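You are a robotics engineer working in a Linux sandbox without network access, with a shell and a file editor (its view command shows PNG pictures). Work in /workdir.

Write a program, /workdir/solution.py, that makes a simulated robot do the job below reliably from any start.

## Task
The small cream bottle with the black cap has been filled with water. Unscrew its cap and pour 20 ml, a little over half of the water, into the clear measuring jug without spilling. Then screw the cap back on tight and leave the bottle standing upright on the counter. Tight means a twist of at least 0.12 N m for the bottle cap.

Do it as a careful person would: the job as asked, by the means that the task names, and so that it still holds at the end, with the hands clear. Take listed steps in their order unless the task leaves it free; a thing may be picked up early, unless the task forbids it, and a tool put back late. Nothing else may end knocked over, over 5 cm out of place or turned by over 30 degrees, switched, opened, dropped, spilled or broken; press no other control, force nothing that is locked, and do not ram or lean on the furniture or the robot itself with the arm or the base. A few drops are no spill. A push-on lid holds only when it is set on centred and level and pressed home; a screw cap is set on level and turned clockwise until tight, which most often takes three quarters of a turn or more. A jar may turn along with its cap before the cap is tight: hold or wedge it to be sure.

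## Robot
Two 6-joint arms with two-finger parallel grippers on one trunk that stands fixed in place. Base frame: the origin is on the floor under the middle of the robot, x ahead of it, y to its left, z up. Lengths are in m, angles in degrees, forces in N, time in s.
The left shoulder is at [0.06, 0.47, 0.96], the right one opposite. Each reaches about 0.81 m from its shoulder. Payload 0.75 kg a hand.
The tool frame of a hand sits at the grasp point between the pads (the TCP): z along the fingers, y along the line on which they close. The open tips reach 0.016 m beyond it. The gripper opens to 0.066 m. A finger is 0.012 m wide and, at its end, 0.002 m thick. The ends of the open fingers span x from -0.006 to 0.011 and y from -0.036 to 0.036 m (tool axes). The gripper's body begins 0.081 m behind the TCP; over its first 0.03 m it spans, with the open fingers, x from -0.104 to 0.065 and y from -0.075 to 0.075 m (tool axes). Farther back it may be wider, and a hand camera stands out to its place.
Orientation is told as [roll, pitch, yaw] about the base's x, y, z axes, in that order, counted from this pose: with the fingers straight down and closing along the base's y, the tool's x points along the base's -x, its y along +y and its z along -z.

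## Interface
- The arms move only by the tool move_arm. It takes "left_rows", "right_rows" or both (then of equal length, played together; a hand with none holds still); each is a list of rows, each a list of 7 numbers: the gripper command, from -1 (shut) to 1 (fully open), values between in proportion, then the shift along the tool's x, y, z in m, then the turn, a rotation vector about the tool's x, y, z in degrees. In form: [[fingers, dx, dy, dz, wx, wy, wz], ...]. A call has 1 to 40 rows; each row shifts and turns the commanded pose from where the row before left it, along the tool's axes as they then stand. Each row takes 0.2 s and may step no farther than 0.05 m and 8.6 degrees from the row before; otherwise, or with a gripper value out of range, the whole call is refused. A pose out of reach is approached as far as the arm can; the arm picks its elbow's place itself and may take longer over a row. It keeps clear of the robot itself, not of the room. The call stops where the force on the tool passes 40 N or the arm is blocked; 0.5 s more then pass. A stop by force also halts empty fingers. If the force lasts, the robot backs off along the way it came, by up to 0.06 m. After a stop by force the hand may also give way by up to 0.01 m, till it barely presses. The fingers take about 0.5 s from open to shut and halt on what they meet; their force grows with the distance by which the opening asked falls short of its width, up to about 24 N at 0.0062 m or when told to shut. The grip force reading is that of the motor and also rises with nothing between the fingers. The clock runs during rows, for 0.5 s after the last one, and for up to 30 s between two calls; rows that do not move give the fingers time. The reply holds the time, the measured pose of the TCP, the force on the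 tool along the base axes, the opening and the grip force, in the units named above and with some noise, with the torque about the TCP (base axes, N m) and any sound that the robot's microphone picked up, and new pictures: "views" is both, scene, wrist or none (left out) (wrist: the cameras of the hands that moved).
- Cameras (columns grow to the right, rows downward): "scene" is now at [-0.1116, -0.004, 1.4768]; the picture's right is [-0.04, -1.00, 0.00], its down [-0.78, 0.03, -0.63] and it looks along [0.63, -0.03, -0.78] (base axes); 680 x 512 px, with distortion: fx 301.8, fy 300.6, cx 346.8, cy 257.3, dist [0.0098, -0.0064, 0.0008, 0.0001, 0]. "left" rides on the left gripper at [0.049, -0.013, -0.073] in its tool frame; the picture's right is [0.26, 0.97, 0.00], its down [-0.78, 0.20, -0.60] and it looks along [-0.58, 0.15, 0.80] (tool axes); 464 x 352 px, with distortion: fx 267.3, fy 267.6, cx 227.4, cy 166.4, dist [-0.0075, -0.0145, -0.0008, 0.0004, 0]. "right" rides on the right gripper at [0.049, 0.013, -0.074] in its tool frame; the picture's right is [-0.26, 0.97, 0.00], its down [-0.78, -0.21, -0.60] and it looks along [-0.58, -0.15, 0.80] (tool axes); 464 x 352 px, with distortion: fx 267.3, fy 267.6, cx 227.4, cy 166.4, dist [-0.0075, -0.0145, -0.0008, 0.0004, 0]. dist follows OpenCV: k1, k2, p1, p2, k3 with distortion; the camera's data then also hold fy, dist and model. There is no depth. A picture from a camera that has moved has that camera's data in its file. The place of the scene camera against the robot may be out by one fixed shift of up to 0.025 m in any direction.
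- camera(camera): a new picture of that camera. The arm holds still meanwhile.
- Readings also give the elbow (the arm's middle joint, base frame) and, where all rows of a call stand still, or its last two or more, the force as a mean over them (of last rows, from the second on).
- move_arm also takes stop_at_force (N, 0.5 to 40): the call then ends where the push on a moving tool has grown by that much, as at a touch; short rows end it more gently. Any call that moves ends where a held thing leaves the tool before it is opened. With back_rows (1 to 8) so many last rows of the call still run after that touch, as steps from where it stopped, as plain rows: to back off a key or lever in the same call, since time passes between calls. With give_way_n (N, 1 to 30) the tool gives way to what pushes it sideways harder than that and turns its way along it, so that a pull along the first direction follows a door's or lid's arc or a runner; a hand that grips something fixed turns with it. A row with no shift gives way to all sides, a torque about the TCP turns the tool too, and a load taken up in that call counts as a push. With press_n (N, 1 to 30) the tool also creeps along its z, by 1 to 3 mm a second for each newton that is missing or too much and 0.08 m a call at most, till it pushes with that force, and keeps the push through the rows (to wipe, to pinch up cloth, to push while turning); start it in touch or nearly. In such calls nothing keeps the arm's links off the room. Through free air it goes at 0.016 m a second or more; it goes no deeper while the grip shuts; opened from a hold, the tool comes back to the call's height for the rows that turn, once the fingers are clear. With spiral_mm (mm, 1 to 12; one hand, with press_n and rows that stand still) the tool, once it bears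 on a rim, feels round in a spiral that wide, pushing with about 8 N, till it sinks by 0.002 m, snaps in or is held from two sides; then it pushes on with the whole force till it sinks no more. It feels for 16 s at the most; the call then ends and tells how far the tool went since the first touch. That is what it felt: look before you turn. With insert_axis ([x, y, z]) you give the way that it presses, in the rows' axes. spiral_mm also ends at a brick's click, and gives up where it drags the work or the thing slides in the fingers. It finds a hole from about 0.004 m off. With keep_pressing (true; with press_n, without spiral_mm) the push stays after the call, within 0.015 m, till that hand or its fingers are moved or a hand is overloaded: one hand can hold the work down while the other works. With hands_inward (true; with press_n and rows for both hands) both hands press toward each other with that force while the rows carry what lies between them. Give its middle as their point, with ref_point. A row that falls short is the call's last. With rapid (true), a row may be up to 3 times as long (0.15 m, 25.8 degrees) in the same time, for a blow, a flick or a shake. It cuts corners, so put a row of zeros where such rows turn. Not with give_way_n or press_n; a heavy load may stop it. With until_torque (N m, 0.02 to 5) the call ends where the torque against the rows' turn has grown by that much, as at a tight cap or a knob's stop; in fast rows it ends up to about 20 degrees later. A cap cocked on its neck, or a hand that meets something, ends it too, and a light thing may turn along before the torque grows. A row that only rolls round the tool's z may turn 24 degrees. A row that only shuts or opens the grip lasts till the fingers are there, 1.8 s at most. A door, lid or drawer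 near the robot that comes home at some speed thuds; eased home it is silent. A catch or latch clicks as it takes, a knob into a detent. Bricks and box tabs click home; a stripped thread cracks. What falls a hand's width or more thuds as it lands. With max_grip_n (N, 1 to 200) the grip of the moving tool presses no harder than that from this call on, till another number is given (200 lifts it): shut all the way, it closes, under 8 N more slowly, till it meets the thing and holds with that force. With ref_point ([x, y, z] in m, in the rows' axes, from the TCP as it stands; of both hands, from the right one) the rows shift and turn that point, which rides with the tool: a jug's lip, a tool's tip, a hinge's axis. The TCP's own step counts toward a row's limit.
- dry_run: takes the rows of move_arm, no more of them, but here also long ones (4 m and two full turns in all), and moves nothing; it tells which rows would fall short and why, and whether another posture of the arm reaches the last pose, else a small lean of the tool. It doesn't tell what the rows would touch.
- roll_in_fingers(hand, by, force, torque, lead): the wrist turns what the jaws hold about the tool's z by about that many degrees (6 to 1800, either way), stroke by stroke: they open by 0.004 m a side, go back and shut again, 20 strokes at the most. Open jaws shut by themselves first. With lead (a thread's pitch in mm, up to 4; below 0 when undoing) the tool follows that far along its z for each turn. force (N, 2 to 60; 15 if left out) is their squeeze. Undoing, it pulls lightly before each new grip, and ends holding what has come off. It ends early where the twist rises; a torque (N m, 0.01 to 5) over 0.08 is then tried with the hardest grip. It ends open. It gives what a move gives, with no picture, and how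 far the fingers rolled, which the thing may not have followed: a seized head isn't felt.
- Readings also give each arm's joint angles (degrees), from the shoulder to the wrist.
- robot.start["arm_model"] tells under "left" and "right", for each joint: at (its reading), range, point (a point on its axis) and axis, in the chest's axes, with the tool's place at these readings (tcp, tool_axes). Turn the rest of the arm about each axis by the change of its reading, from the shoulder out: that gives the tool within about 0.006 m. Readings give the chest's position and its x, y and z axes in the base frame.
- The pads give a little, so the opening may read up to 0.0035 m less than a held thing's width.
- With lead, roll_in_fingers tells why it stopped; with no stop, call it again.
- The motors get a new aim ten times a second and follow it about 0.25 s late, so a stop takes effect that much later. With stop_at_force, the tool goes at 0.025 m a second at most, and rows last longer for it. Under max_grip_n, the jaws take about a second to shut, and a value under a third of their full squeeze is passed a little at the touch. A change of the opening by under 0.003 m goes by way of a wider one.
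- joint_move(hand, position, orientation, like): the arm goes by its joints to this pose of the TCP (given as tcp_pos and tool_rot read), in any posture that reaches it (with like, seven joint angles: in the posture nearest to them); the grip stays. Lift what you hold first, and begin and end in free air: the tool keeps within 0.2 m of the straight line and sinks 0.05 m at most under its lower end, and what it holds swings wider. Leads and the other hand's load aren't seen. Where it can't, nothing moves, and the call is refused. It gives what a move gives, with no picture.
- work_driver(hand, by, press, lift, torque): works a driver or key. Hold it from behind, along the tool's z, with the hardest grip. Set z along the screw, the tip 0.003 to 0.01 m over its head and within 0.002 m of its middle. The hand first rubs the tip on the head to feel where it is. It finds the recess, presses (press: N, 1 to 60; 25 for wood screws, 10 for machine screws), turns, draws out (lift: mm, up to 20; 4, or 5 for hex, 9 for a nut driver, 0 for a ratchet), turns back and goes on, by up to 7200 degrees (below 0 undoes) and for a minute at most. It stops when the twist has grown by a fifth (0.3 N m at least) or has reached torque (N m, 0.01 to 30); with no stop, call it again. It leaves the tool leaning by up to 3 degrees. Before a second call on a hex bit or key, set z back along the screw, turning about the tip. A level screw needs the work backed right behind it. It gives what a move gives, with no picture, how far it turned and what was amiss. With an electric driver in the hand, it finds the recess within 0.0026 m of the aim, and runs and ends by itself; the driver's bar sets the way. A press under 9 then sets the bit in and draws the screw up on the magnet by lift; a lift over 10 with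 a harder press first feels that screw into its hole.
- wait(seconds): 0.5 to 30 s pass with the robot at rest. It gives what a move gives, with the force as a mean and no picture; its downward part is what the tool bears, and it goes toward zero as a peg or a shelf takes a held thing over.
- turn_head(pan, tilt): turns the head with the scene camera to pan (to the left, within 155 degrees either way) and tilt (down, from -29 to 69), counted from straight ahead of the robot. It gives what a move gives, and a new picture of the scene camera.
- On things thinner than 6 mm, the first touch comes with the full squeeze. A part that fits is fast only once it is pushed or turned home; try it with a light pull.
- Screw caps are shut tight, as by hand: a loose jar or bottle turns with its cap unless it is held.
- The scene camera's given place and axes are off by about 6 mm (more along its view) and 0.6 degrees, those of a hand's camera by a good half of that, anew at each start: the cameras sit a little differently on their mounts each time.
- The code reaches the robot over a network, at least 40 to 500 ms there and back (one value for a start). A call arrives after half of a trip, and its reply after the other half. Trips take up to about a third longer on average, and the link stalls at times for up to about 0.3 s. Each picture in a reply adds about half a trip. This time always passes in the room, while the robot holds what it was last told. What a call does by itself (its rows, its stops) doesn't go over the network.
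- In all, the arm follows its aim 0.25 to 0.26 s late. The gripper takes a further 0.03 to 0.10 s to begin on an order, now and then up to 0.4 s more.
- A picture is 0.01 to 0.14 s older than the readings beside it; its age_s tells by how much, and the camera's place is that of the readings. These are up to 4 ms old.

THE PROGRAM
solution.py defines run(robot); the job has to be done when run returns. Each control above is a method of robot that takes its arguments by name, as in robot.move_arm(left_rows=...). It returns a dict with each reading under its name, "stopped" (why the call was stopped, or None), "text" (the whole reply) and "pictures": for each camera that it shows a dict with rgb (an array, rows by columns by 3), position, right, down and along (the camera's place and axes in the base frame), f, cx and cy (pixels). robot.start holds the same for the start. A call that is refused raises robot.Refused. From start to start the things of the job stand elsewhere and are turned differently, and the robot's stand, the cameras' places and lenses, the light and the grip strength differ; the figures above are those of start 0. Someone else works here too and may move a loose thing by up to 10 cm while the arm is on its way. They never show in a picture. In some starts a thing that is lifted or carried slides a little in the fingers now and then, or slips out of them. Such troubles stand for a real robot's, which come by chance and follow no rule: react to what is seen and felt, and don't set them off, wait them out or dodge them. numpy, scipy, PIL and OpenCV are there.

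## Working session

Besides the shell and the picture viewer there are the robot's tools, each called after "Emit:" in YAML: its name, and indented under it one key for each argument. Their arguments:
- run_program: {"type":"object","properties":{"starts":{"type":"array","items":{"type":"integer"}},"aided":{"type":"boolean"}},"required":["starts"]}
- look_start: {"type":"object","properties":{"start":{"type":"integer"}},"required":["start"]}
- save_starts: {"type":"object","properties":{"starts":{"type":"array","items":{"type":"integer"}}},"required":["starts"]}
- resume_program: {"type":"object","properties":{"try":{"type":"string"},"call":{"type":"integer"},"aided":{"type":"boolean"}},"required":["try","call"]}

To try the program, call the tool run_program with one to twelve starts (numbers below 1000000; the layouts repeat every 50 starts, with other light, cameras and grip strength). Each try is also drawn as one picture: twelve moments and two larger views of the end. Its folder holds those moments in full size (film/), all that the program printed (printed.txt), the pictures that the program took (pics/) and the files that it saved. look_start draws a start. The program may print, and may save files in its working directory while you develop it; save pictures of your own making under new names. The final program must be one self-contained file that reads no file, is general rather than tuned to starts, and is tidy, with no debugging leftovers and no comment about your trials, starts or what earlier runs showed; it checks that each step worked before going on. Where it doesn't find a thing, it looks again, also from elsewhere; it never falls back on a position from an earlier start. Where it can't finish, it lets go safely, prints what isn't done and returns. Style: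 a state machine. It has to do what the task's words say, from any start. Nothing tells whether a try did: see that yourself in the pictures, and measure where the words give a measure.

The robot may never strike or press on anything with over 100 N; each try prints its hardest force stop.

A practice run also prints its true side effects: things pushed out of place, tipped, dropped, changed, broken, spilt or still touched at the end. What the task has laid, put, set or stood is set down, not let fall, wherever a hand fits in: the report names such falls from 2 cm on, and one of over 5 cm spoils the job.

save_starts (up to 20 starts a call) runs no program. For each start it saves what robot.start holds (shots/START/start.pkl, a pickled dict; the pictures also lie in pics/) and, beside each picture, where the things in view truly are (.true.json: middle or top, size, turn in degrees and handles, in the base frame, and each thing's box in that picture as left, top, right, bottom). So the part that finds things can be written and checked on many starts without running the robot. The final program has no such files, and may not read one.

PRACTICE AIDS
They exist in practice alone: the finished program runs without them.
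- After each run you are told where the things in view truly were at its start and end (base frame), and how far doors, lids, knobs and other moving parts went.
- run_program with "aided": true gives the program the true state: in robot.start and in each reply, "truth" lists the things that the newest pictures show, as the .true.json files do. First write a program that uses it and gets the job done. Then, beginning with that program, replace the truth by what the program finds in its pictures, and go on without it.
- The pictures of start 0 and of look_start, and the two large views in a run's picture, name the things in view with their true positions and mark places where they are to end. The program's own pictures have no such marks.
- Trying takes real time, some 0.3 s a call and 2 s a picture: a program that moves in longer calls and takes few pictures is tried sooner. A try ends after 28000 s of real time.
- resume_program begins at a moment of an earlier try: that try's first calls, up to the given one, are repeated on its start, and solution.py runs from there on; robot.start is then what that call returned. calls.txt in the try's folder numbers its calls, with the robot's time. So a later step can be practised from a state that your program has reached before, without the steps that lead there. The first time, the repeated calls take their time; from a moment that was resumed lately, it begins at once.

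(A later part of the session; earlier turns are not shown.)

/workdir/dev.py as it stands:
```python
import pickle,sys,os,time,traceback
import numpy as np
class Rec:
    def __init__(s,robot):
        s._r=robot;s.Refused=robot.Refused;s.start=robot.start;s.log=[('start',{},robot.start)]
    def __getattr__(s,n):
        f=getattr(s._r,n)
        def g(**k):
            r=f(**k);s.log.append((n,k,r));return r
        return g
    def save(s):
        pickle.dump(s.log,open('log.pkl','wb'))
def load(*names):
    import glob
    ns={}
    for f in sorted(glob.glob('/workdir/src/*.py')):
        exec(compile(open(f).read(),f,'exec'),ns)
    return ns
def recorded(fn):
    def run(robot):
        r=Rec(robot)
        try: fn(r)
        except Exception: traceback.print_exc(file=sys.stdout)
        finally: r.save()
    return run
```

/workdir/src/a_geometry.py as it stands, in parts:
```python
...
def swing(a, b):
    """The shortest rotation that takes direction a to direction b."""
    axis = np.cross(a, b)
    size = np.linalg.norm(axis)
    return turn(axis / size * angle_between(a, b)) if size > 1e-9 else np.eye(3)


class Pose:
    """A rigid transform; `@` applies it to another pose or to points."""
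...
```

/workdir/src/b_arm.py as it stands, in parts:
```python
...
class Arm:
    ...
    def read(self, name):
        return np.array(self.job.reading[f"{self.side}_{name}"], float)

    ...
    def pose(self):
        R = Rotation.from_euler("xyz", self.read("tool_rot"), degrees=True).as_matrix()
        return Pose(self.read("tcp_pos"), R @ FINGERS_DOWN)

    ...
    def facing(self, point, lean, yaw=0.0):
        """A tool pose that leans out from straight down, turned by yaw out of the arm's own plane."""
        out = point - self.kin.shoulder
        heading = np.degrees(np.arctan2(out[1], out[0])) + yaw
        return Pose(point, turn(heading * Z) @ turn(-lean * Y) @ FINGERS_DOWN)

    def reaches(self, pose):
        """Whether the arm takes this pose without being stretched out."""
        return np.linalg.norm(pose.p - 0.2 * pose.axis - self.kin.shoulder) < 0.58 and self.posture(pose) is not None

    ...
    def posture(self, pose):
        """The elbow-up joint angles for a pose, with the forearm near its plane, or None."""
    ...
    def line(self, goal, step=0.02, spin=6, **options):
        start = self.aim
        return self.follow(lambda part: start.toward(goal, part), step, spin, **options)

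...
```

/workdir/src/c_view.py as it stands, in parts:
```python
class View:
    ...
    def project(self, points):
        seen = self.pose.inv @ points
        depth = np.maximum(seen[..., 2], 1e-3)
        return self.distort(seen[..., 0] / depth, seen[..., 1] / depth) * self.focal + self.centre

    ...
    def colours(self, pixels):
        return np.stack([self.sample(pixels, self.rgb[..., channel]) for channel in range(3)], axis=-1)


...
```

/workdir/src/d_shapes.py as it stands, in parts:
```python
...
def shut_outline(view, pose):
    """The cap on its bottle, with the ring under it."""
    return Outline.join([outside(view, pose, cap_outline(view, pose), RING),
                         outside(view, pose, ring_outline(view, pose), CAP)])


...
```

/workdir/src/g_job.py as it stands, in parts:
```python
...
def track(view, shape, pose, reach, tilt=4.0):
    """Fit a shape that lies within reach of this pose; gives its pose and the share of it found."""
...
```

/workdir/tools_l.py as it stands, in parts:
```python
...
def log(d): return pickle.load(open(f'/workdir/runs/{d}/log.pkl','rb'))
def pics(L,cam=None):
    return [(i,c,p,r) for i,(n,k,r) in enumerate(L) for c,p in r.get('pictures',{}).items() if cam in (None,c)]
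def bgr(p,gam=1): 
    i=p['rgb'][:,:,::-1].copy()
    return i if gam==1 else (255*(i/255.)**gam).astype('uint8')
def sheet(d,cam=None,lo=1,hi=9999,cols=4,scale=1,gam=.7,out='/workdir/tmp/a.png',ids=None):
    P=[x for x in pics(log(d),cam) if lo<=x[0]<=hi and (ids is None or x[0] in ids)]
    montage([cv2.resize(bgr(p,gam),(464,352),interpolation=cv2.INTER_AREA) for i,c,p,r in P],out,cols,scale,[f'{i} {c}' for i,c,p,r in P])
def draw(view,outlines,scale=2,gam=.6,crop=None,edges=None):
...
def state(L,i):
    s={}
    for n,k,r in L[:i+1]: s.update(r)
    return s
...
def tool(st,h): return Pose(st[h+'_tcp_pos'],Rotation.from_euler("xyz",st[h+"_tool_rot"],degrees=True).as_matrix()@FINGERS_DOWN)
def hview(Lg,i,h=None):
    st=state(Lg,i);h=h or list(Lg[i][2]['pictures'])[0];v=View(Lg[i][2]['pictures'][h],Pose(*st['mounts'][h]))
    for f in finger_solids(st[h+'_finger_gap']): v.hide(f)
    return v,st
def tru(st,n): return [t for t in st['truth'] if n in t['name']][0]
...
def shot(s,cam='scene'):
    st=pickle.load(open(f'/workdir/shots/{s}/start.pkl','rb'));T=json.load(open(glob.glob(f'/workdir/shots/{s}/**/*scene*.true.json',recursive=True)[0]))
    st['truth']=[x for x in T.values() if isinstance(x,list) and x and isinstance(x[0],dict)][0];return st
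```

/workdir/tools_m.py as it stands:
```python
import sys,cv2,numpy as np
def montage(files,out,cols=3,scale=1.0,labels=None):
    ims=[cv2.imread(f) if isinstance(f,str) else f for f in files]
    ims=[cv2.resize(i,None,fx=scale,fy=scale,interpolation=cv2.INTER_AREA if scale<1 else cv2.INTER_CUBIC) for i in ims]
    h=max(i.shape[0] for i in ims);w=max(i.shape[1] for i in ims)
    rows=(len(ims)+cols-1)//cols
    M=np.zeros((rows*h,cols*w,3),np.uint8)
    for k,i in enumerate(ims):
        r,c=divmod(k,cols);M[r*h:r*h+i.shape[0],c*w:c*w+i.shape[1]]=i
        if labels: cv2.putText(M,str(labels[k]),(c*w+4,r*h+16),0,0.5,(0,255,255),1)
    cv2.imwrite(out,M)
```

View /workdir/tmp/a.png

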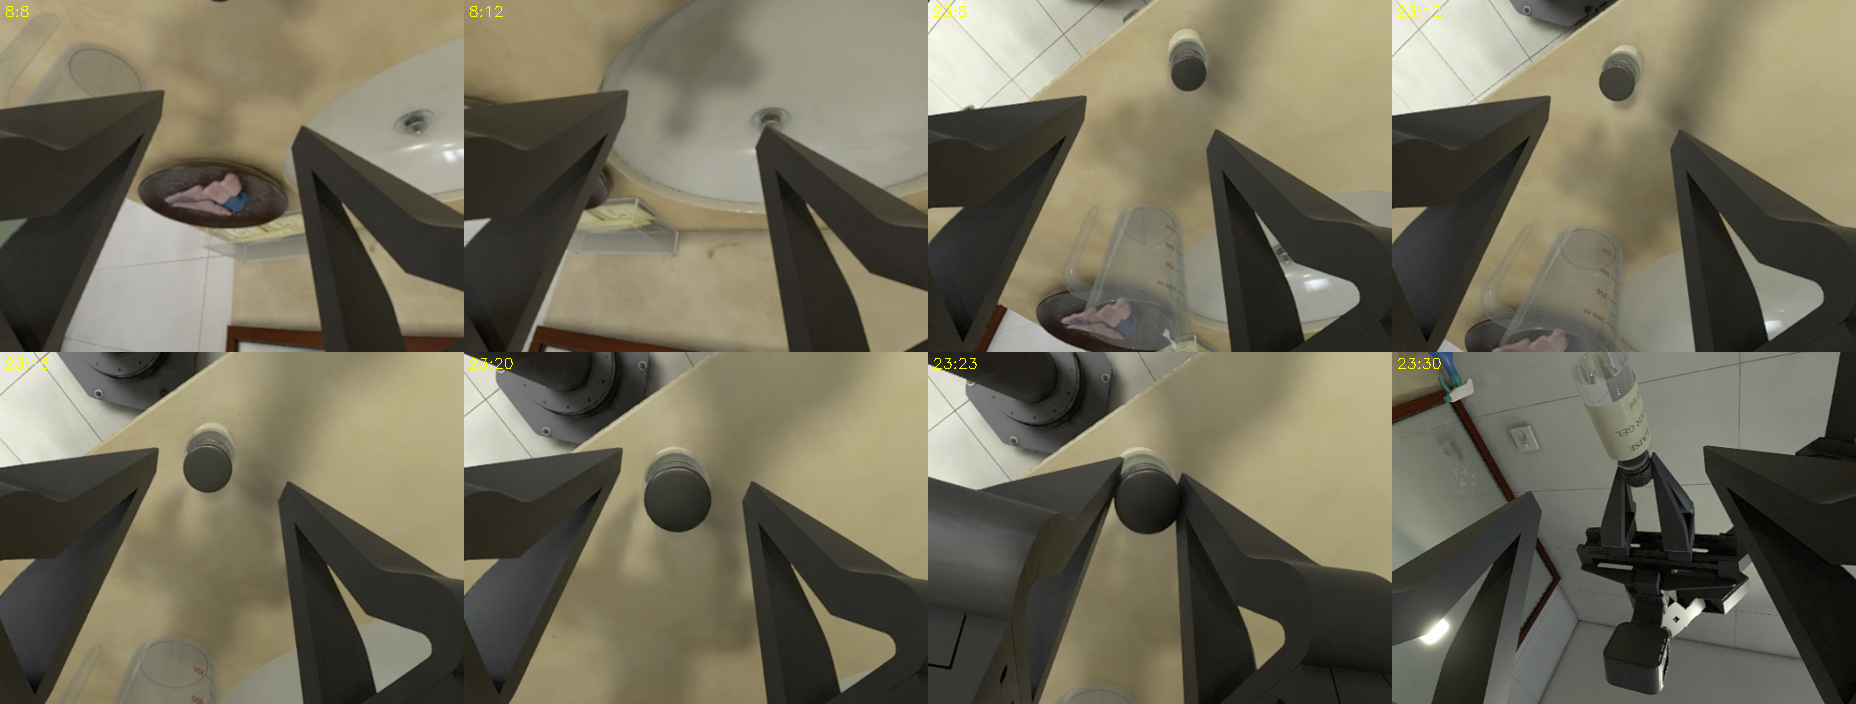

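```bash
cd /workdir && cat > tmp/v1.py <<'E'
from tools_l import *
ims=[];lab=[]
for s,ids in ((23,(8,12,16,20,23)),(0,(8,11,15,19,22)),(1,(8,12,16,24,27))):
    L=log(f'016_start{s}')
    for i in ids:
        v,st=hview(L,i,'left');T=tool(st,'left')
        t=tru(st,'shower');top=np.array(t['centre'])+[0,0,.048]
        p0=T.inv@Pose(top)
        p,sh=track(v,shut_outline,p0,.025)
        c=v.project(p.p)
        im=draw(v,[(shut_outline(v,p),p)],4,.7,(c[0]-45,c[1]-60,90,100))
        ims.append(im);lab.append(f'{s}:{i} {sh:.2f} {np.round(p.axis,2)}')
    print(s,st['mounts']['left'][0]*1000)
montage(ims,'tmp/a.png',5,1,lab)
E
python -c "import sys;sys.path.insert(0,'.');exec(open('tmp/v1.py').read())"
```

```text
23 [ 50.909 -10.41  -78.003]
0 [ 48.23  -10.639 -80.759]
1 [ 49.875 -10.975 -73.137]
```

View /workdir/tmp/a.png

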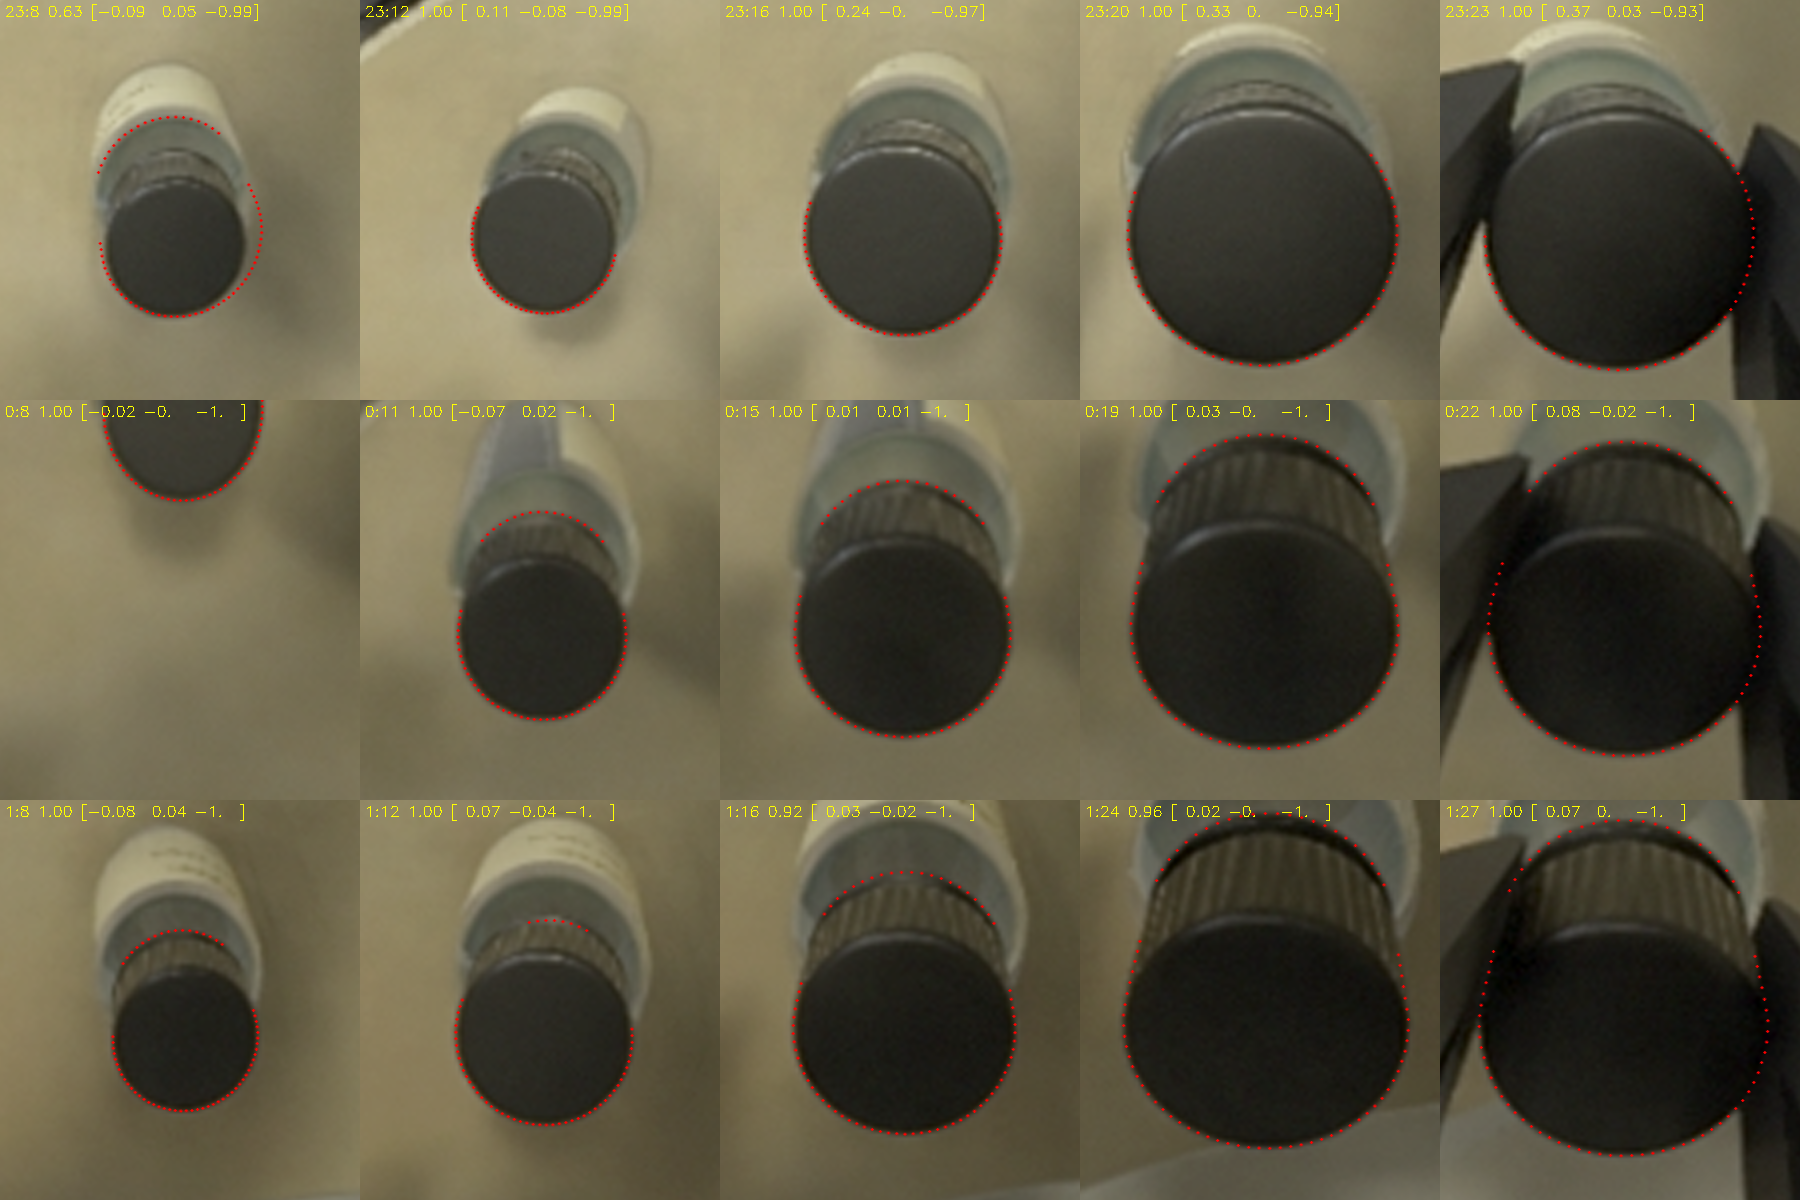

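```bash
cd /workdir && cat > tmp/v1.py <<'E'
from tools_l import *
ims=[];lab=[]
for s in (0,1,4,13):
    L=log(f'016_start{s}')
    P=[x for x in pics(L,'right')][-8:]
    for i,c,p,r in P:
        st=state(L,i)
        ims.append(bgr(p,.8)[0:250,130:330]);lab.append(f'{s}:{i} {tru(st,"shower")["yaw"]}')
montage(ims,'tmp/a.png',8,1.2,lab)
E
python -c "import sys;sys.path.insert(0,'.');exec(open('tmp/v1.py').read())"
```

```text
(no output)
```

View /workdir/tmp/a.png

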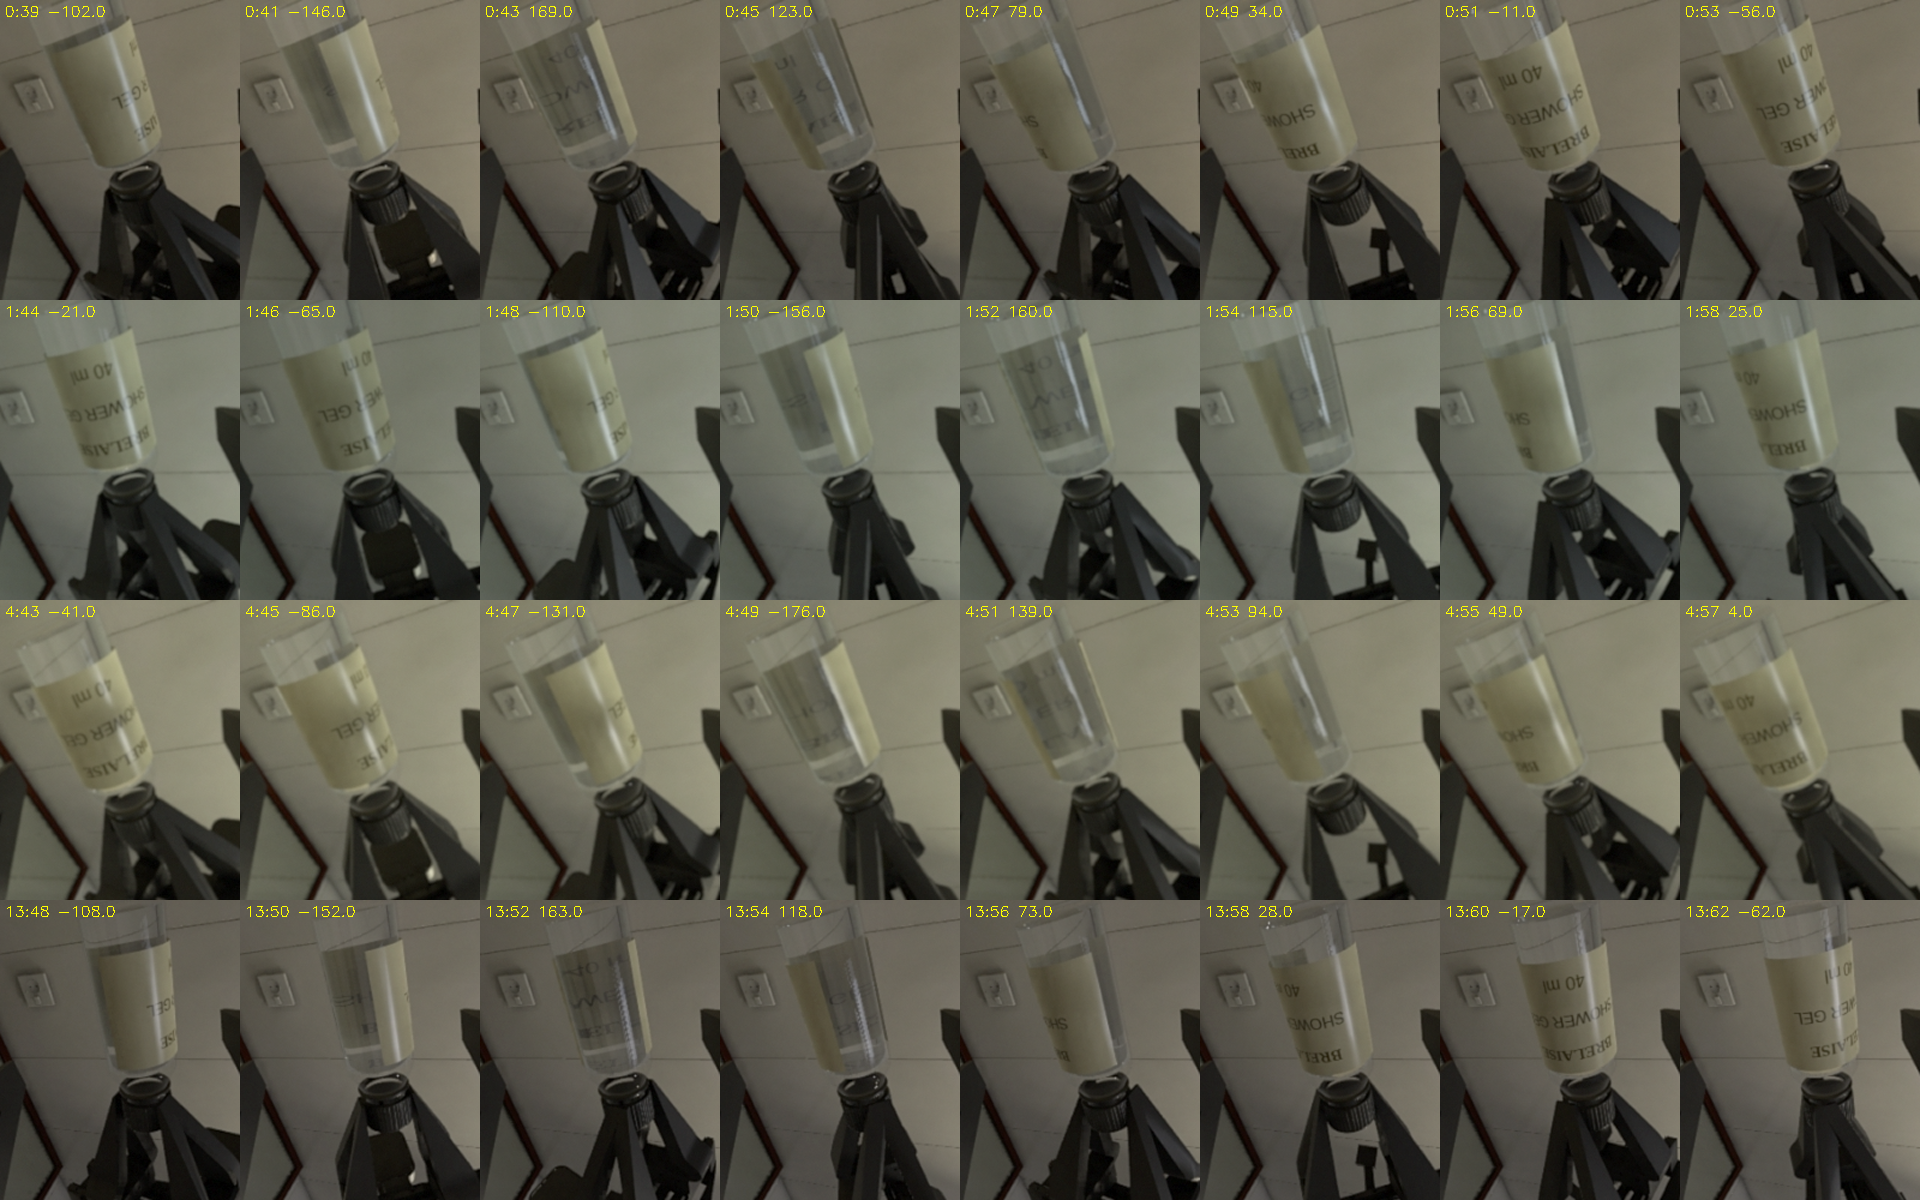

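```bash
cd /workdir && cat > tmp/k1.py <<'E'
from tools_l import *
L=log('016_start0')
class R: start=L[0][2]
j=Job(R);A=j.right
print(A.kin.limits.T)
for z in (1.11,1.13,1.15,1.17,1.19):
    p=j.left.facing(np.array([.285,.185,z]),0);print(z,j.left.reaches(p),j.left.posture(p))
for z in (1.06,1.08):
    p=A.facing(np.array([.285,.185,z]),90);print(z,A.reaches(p),A.posture(p))
for lean in (90,75,60,45):
    print('lean',lean)
    for d in (.14,.18,.22,.26,.3,.35,.4,.5,.6,.7,.75):
        p=A.facing(A.kin.shoulder+[d,0,.085],lean);print(' ',d,A.reaches(p),A.posture(p))
for s in range(30):
    t=tru(shot(s),'jug');print(s,np.round(np.linalg.norm((np.array(t['centre'])-A.kin.shoulder)[:2]),2),end='; ')
E
python -c "import sys;sys.path.insert(0,'.');exec(open('tmp/k1.py').read())"
```

```text
[[-175. -104.    2. -175. -105. -175.]
 [ 175.   70.  178.  175.  126.  175.]]
1.11 True [51.695  1.54  78.62   0.002 99.891 -0.045]
1.13 True [ 51.695   2.394  73.659   0.002 103.997  -0.044]
1.15 True [ 51.695   3.599  68.162   0.002 108.289  -0.044]
1.17 True [ 51.695   5.228  61.976   0.002 112.847  -0.044]
1.19 True [ 51.695   7.411  54.825   0.002 117.815  -0.044]
1.06 True [ 71.049  33.797  78.971   0.008 -22.73   -0.055]
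1.08 True [ 71.049  32.32   77.477   0.009 -19.758  -0.056]
lean 90
  0.14 False None
  0.18 False None
  0.22 True [  0.004 -75.751 174.644   0.007  -8.854  -0.054]
  0.26 True [  0.006 -52.864 171.418   0.011 -28.515  -0.057]
  0.3 True [  0.005 -36.544 166.159   0.008 -39.577  -0.055]
  0.35 True [  0.005 -22.344 158.105   0.007 -45.721  -0.054]
  0.4 True [  0.005 -11.774 149.125   0.007 -47.312  -0.054]
  0.5 True [  0.005   4.87  129.204   0.007 -44.035  -0.054]
  0.6 True [  0.005  19.858 106.239   0.007 -36.058  -0.054]
  0.7 True [  0.004  36.367  77.437   0.008 -23.766  -0.055]
  0.75 True [  0.004  47.016  57.62    0.011 -14.596  -0.057]
lean 75
  0.14 False None
  0.18 False None
  0.22 True [  0.011 -74.383 164.621  -0.028  14.801  -0.017]
  0.26 True [  0.004 -58.41  162.101  -0.01    1.348  -0.037]
  0.3 True [  0.005 -44.664 157.9     0.017  -8.197  -0.064]
  0.35 True [  0.005 -30.66  151.003   0.012 -15.304  -0.058]
  0.4 True [  0.005 -19.264 142.854   0.01  -18.551  -0.056]
  0.5 True [  0.005  -0.705 123.807   0.01  -18.063  -0.056]
  0.6 True [  0.005  15.895 100.924   0.012 -11.78   -0.059]
  0.7 True [ 0.004 34.103 70.998 -0.013 -0.063 -0.033]
  0.75 True [ 0.004 46.413 48.72  -0.003  9.905 -0.043]
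lean 60
  0.14 False None
  0.18 True [  0.008 -79.527 155.655  -0.     43.911  -0.045]
  0.22 True [  0.006 -66.92  154.508  -0.     32.451  -0.045]
  0.26 True [  0.005 -54.756 151.788  -0.001  23.008  -0.045]
  0.3 True [  0.005 -43.611 147.745  -0.002  15.904  -0.043]
  0.35 True [  0.005 -31.288 141.219  -0.005  10.108  -0.041]
  0.4 True [  0.005 -20.482 133.403  -0.009   7.117  -0.037]
  0.5 True [  0.005  -1.682 114.552  -0.007   7.169  -0.039]
  0.6 True [ 0.005 16.014 90.825 -0.002 13.2   -0.044]
  0.7 True [ 0.004 36.9   56.757  0.002 26.382 -0.048]
  0.75 False [ 0.004 61.01  11.218  0.004 47.785 -0.049]
lean 45
  0.14 False None
  0.18 True [  0.007 -67.868 146.688   0.002  56.219  -0.046]
  0.22 True [  0.006 -57.437 144.627   0.003  47.85   -0.047]
  0.26 True [  0.005 -47.379 141.316   0.003  41.102  -0.048]
  0.3 True [  0.005 -37.932 136.918   0.002  36.053  -0.048]
  0.35 True [  0.005 -27.039 130.122   0.002  31.956  -0.048]
  0.4 True [  0.005 -17.01  122.066   0.002  29.984  -0.048]
  0.5 True [  0.005   1.549 102.32    0.002  31.17   -0.048]
  0.6 True [ 0.004 20.492 75.978  0.003 38.569 -0.049]
  0.7 False [ 0.004 51.186 22.414  0.004 61.438 -0.049]
  0.75 False None
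0 0.35; 1 0.38; 2 0.46; 3 0.55; 4 0.55; 5 0.46; 6 0.59; 7 0.49; 8 0.45; 9 0.61; 10 0.4; 11 0.52; 12 0.43; 13 0.42; 14 0.61; 15 0.43; 16 0.43; 17 0.53; 18 0.55; 19 0.44; 20 0.45; 21 0.41; 22 0.58; 23 0.63; 24 0.48; 25 0.59; 26 0.43; 27 0.48; 28 0.52; 29 0.43; 
```

```bash
cd /workdir && cat > tmp/v1.py <<'E'
from tools_l import *
for d in ('012_start2','013_start2','014_start2','015_start2'):
    L=log(d);print(d,len(L),[(i,c) for i,c,p,r in pics(L) if i>40])
E
python -c "import sys;sys.path.insert(0,'.');exec(open('tmp/v1.py').read())"
```

```text
012_start2 161 [(42, 'right'), (48, 'right'), (53, 'right'), (54, 'left'), (56, 'right'), (57, 'left'), (59, 'left'), (61, 'left'), (63, 'left'), (68, 'left'), (73, 'left'), (75, 'left'), (77, 'left'), (84, 'left'), (85, 'right'), (87, 'left'), (88, 'right'), (90, 'left'), (91, 'right'), (94, 'right'), (96, 'right'), (97, 'scene'), (100, 'right'), (101, 'scene'), (103, 'right'), (106, 'right'), (109, 'right'), (110, 'scene'), (112, 'right'), (115, 'right'), (118, 'right'), (119, 'scene'), (121, 'right'), (124, 'right'), (127, 'right'), (128, 'scene'), (130, 'right'), (133, 'right'), (136, 'right'), (137, 'scene'), (139, 'right'), (142, 'right'), (145, 'right'), (146, 'scene'), (148, 'right'), (151, 'right'), (154, 'right'), (155, 'scene'), (157, 'right'), (160, 'right')]
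013_start2 214 [(42, 'right'), (48, 'right'), (53, 'right'), (54, 'left'), (56, 'right'), (57, 'left'), (59, 'left'), (61, 'left'), (63, 'left'), (68, 'left'), (73, 'left'), (75, 'left'), (77, 'left'), (84, 'left'), (85, 'right'), (87, 'left'), (88, 'right'), (90, 'left'), (91, 'right'), (94, 'right'), (96, 'right'), (97, 'scene'), (100, 'right'), (101, 'scene'), (103, 'right'), (106, 'right'), (109, 'right'), (110, 'scene'), (112, 'right'), (115, 'right'), (118, 'right'), (119, 'scene'), (121, 'right'), (124, 'right'), (127, 'right'), (128, 'scene'), (130, 'right'), (133, 'right'), (136, 'right'), (137, 'scene'), (139, 'right'), (142, 'right'), (145, 'right'), (146, 'scene'), (148, 'right'), (151, 'right'), (154, 'right'), (155, 'scene'), (157, 'right'), (160, 'right'), (164, 'right'), (168, 'left'), (169, 'right'), (173, 'left'), (174, 'right'), (179, 'left'), (180, 'right'), (183, 'left'), (184, 'right'), (188, 'left'), (189, 'right'), (192, 'left'), (193, 'right'), (197, 'left'), (198, 'right'), (200, 'left'), (201, 'right'), (203, 'left'), (204, 'right'), (206, 'left'), (207, 'right'), (209, 'left'), (210, 'right'), (212, 'left'), (213, 'right')]
014_start2 243 [(42, 'right'), (48, 'right'), (53, 'right'), (54, 'left'), (56, 'right'), (57, 'left'), (59, 'left'), (61, 'left'), (63, 'left'), (68, 'left'), (73, 'left'), (75, 'left'), (77, 'left'), (84, 'left'), (85, 'right'), (87, 'left'), (88, 'right'), (90, 'left'), (91, 'right'), (94, 'right'), (96, 'right'), (97, 'scene'), (100, 'right'), (101, 'scene'), (103, 'right'), (106, 'right'), (109, 'right'), (110, 'scene'), (112, 'right'), (115, 'right'), (118, 'right'), (119, 'scene'), (121, 'right'), (124, 'right'), (127, 'right'), (128, 'scene'), (130, 'right'), (133, 'right'), (136, 'right'), (137, 'scene'), (139, 'right'),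 (142, 'right'), (145, 'right'), (146, 'scene'), (148, 'right'), (151, 'right'), (154, 'right'), (155, 'scene'), (157, 'right'), (160, 'right'), (164, 'right'), (168, 'left'), (169, 'right'), (173, 'left'), (174, 'right'), (178, 'left'), (179, 'right'), (189, 'left'), (190, 'right'), (200, 'left'), (201, 'right'), (208, 'left'), (209, 'right'), (213, 'left'), (214, 'right'), (218, 'left'), (219, 'right'), (221, 'left'), (222, 'right'), (224, 'left'), (225, 'right'), (227, 'left'), (228, 'right'), (230, 'left'), (231, 'right'), (233, 'left'), (234, 'right'), (241, 'left'), (242, 'right')]
015_start2 285 [(42, 'right'), (48, 'right'), (53, 'right'), (54, 'left'), (56, 'right'), (57, 'left'), (59, 'left'), (61, 'left'), (63, 'left'), (68, 'left'), (73, 'left'), (75, 'left'), (77, 'left'), (84, 'left'), (85, 'right'), (87, 'left'), (88, 'right'), (90, 'left'), (91, 'right'), (94, 'right'), (96, 'right'), (97, 'scene'), (100, 'right'), (101, 'scene'), (103, 'right'), (106, 'right'), (109, 'right'), (110, 'scene'), (112, 'right'), (115, 'right'), (118, 'right'), (119, 'scene'), (121, 'right'), (124, 'right'), (127, 'right'), (128, 'scene'), (130, 'right'), (133, 'right'), (136, 'right'), (137, 'scene'), (139, 'right'), (142, 'right'), (145, 'right'), (146, 'scene'), (148, 'right'), (151, 'right'), (154, 'right'), (155, 'scene'), (157, 'right'), (160, 'right'), (164, 'right'), (168, 'left'), (169, 'right'), (173, 'left'), (174, 'right'), (178, 'left'), (179, 'right'), (189, 'left'), (190, 'right'), (200, 'left'), (201, 'right'), (208, 'left'), (209, 'right'), (213, 'left'), (214, 'right'), (218, 'left'), (219, 'right'), (221, 'left'), (222, 'right'), (224, 'left'), (225, 'right'), (227, 'left'), (228, 'right'), (230, 'left'), (231, 'right'), (233, 'left'), (234, 'right'), (241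, 'left'), (242, 'right'), (246, 'left'), (254, 'left'), (261, 'left'), (264, 'left'), (266, 'left'), (268, 'left')]
```

```bash
cd /workdir && cat > tmp/v1.py <<'E'
from tools_l import *
sheet('012_start2',ids=[85,91,96,97,118,121,124,145,146,148,151,160],cols=4)
E
python -c "import sys;sys.path.insert(0,'.');exec(open('tmp/v1.py').read())"
```

```text
(no output)
```

View /workdir/tmp/a.png

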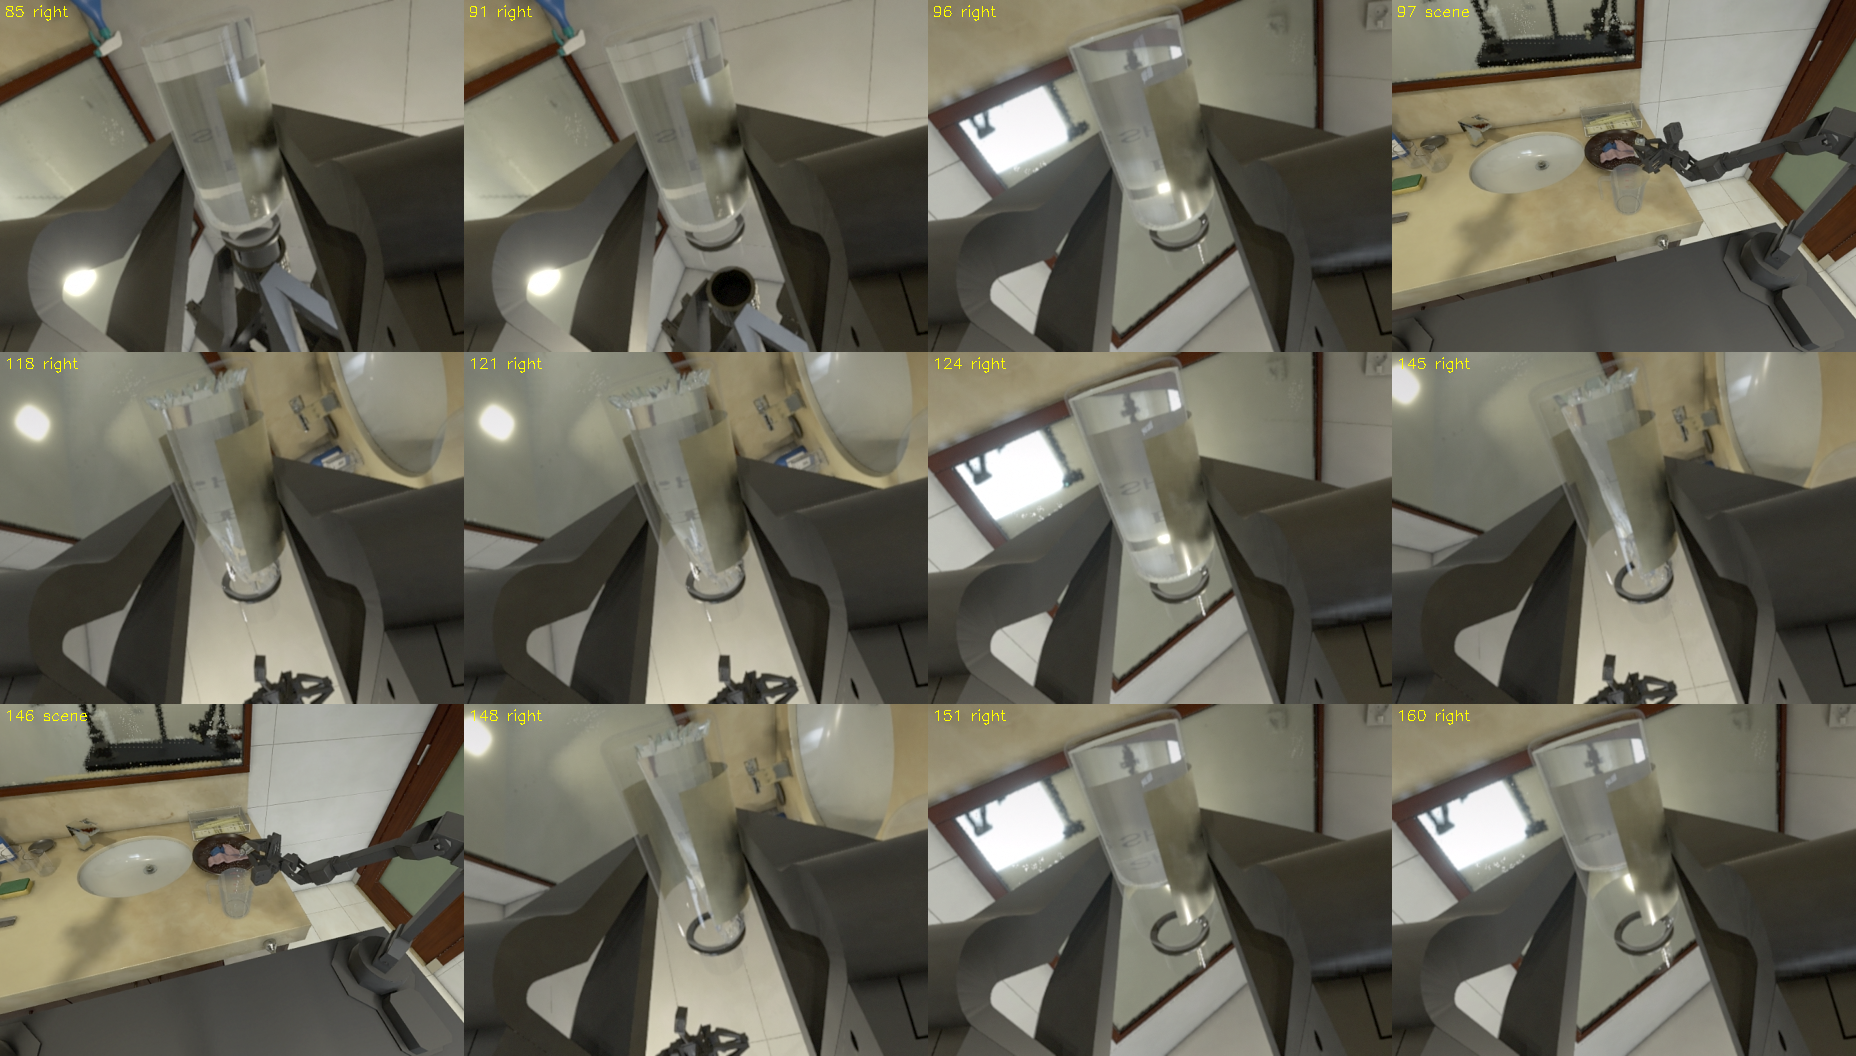

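```bash
cd /workdir && cat > tmp/v1.py <<'E'
from tools_l import *
ims=[];lab=[]
for d,ids in (('012_start2',[54,57,63,68,75,84,87,90]),('013_start2',[168,179,192,212]),('014_start2',[178,200,218,233])):
    L=log(d)
    for i in ids:
        st=state(L,i);ims.append(bgr(L[i][2]['pictures']['left'],.7));lab.append(f"{d[:3]}:{i} roll {st['left_joint angles'][6]}")
montage(ims,'tmp/a.png',4,1,lab)
E
python -c "import sys;sys.path.insert(0,'.');exec(open('tmp/v1.py').read())"
```

```text
(no output)
```

View /workdir/tmp/a.png

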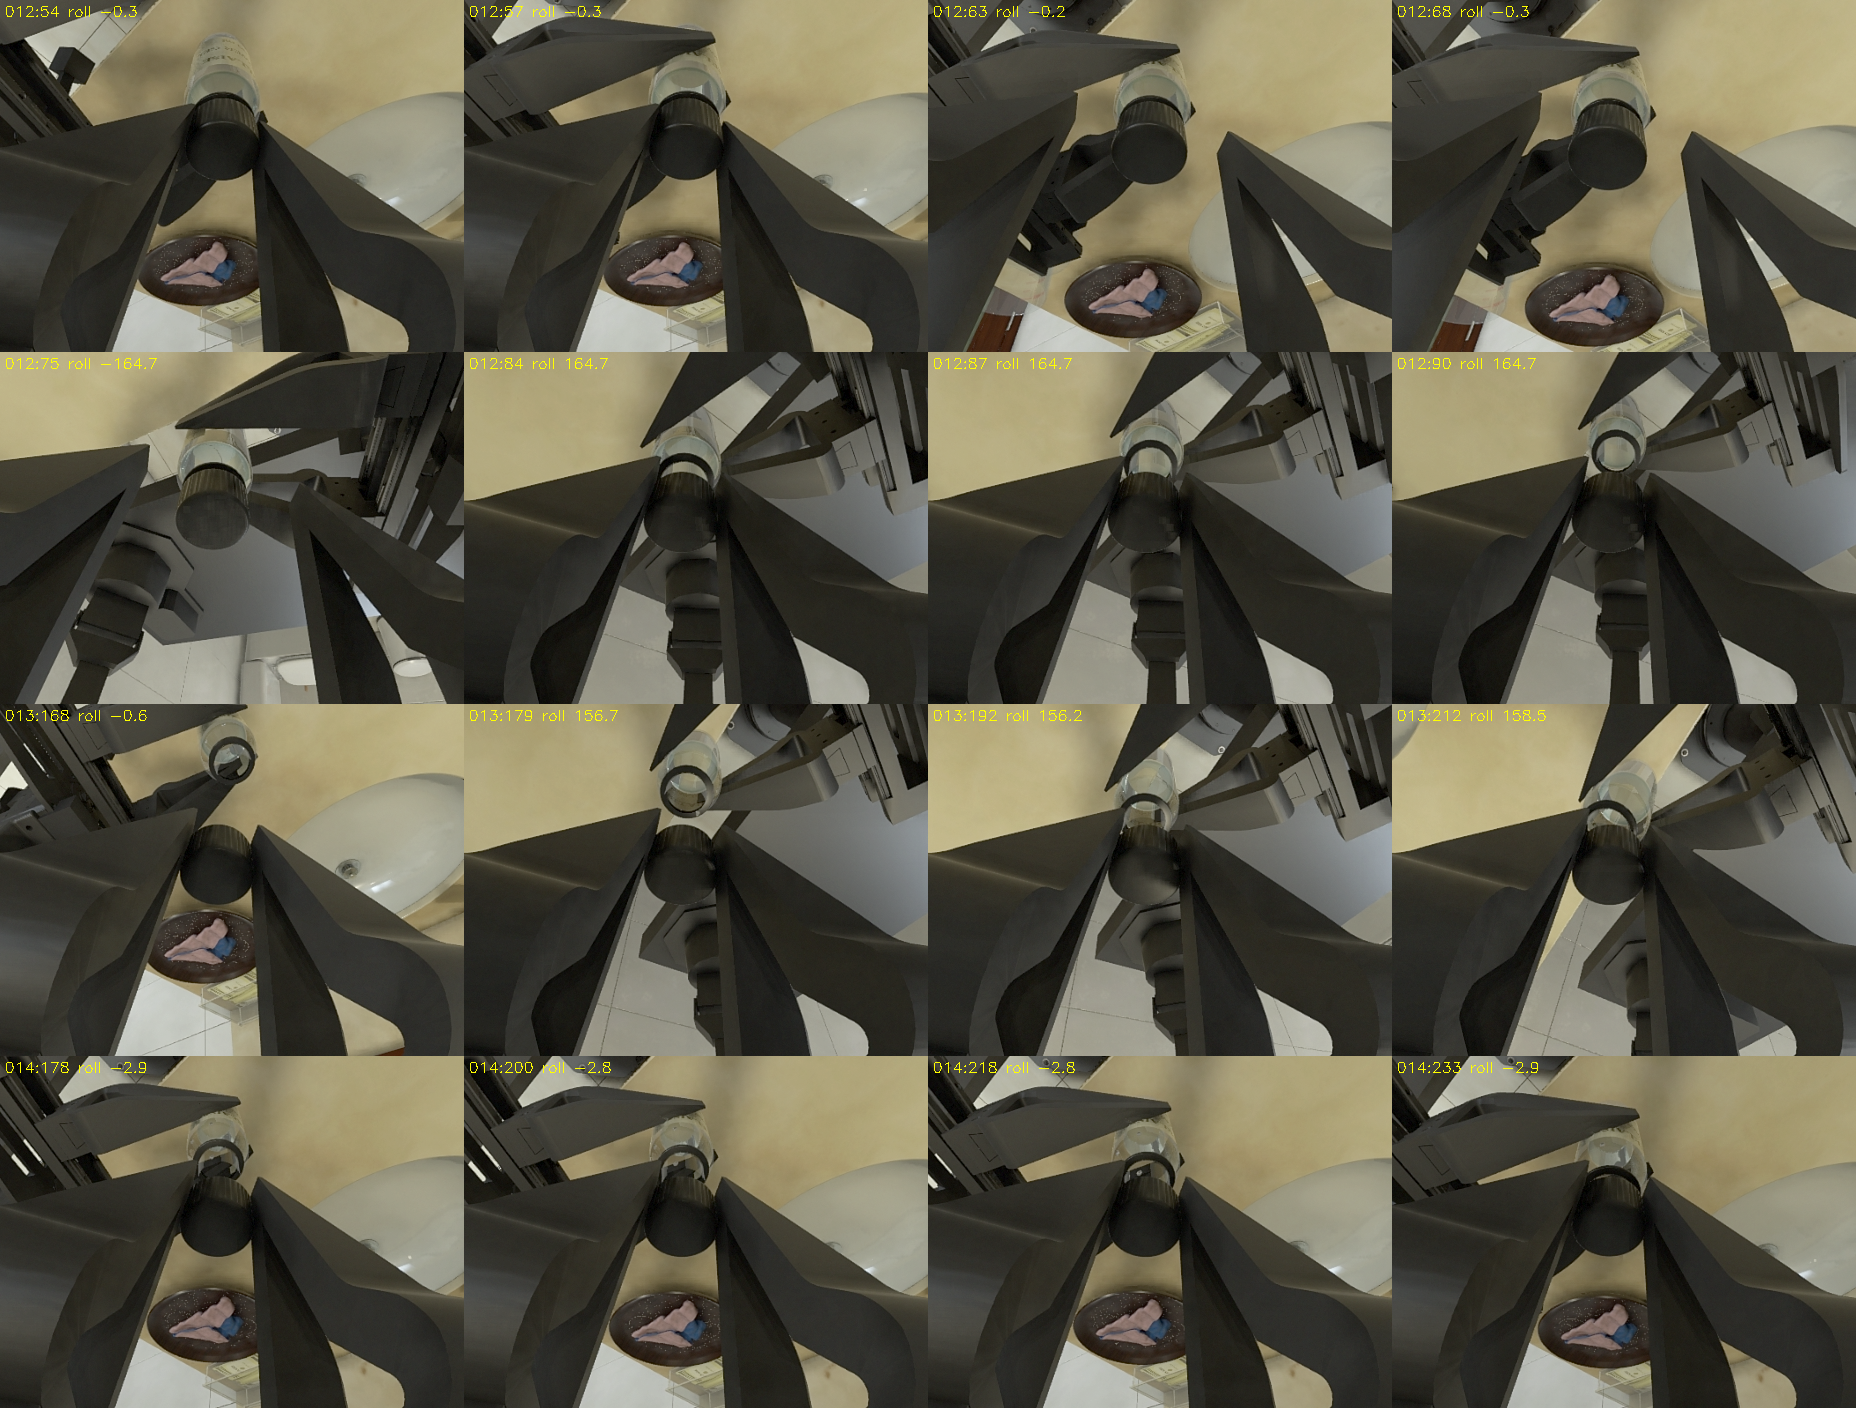

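```bash
cd /workdir && cat > tmp/v1.py <<'E'
from tools_l import *
def wall(view,pose,angles,heights,r=14.2):
    eye=pose.inv@view.pose.p;a0=np.arctan2(eye[1],eye[0])+np.radians(angles)
    A,H=np.meshgrid(a0,heights)
    return view.project(pose@(np.stack([r*np.cos(A),r*np.sin(A),H-93],-1)/1000))
ims=[];lab=[]
L=log('012_start2')
p0=Pose([-.052,0,-.006],swing(Z,-X))
for i in (91,96,106,115,124,133,142,151,160):
    v,st=hview(L,i,'right');p,sh=track(v,ring_outline,p0,0,3)
    px=wall(v,p,np.arange(-70,70.1,.7),np.arange(75,0,-.15))
    ims.append((255*(v.colours(px)[...,::-1]/255)**.8).astype('uint8'));lab.append(f'{i} {sh:.2f}');print(i,p.p*1000,p.axis,sh)
for s,i in ((0,43),(1,52),(4,51),(13,52),(3,48),(6,None),(18,None),(22,None)):
    L=log(f'016_start{s}')
    if i is None: i=min([x[0] for x in pics(L,'right')][-8:],key=lambda i:abs((tru(state(L,i),'shower')['yaw']-155+180)%360-180))
    v,st=hview(L,i,'right');p,sh=track(v,shut_outline,Pose([-.053,0,.05],swing(Z,-X)),0.012,3)
    px=wall(v,p,np.arange(-70,70.1,.7),np.arange(75,0,-.15))
    im=v.colours(px)[...,::-1];ims.append((255*(im/im.max())**.8).astype('uint8'));lab.append(f'{s}:{i} {sh:.2f}');print(i,p.p*1000,p.axis,sh)
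for im in ims:
    for h in range(10,75,10): cv2.line(im,(0,int((75-h)/.15)),(10,int((75-h)/.15)),(0,0,255),1)
montage(ims,'tmp/a.png',9,1,lab)
E
python -c "import sys;sys.path.insert(0,'.');exec(open('tmp/v1.py').read())"
```

```text
91 [-52.568  -0.435  -4.618] [-1.     0.006  0.018] 0.25
96 [-52.52   -0.031  -4.397] [-0.999  0.021  0.025] 0.25
106 [-52.344  -0.311  -4.344] [-0.999  0.004  0.033] 0.24
115 [-52.66   -0.3    -4.637] [-1.     0.002  0.016] 0.26
124 [-52.869  -0.214  -4.541] [-1.     0.004  0.013] 0.25
133 [-52.197  -0.447  -4.116] [-0.999 -0.012  0.048] 0.36
142 [-51.273  -0.32   -6.395] [-1.    -0.017 -0.011] 0.46
151 [-51.71   -0.624  -6.056] [-1.    -0.028 -0.011] 0.47
160 [-52.312  -1.003  -5.495] [-0.999 -0.042 -0.006] 0.46
43 [-66.885   9.778  49.081] [-0.995  0.096  0.007] 0.2857142857142857
52 [-57.723  -4.11   54.433] [-1.     0.028 -0.008] 0.3238095238095238
51 [-64.144  -4.263  57.646] [-1.    -0.011 -0.016] 0.24509803921568626
52 [-58.201   1.435  53.706] [-0.997 -0.022 -0.076] 0.42990654205607476
48 [-52.295   0.029  49.365] [-0.999  0.019 -0.03 ] 0.5
50 [-59.845  -1.57   58.001] [-1.    -0.016 -0.019] 0.3235294117647059
54 [-50.902  -6.996  67.224] [-0.998  0.065  0.001] 0.2909090909090909
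43 [-56.613   0.332  50.296] [-1.    -0.023 -0.003] 0.28
```

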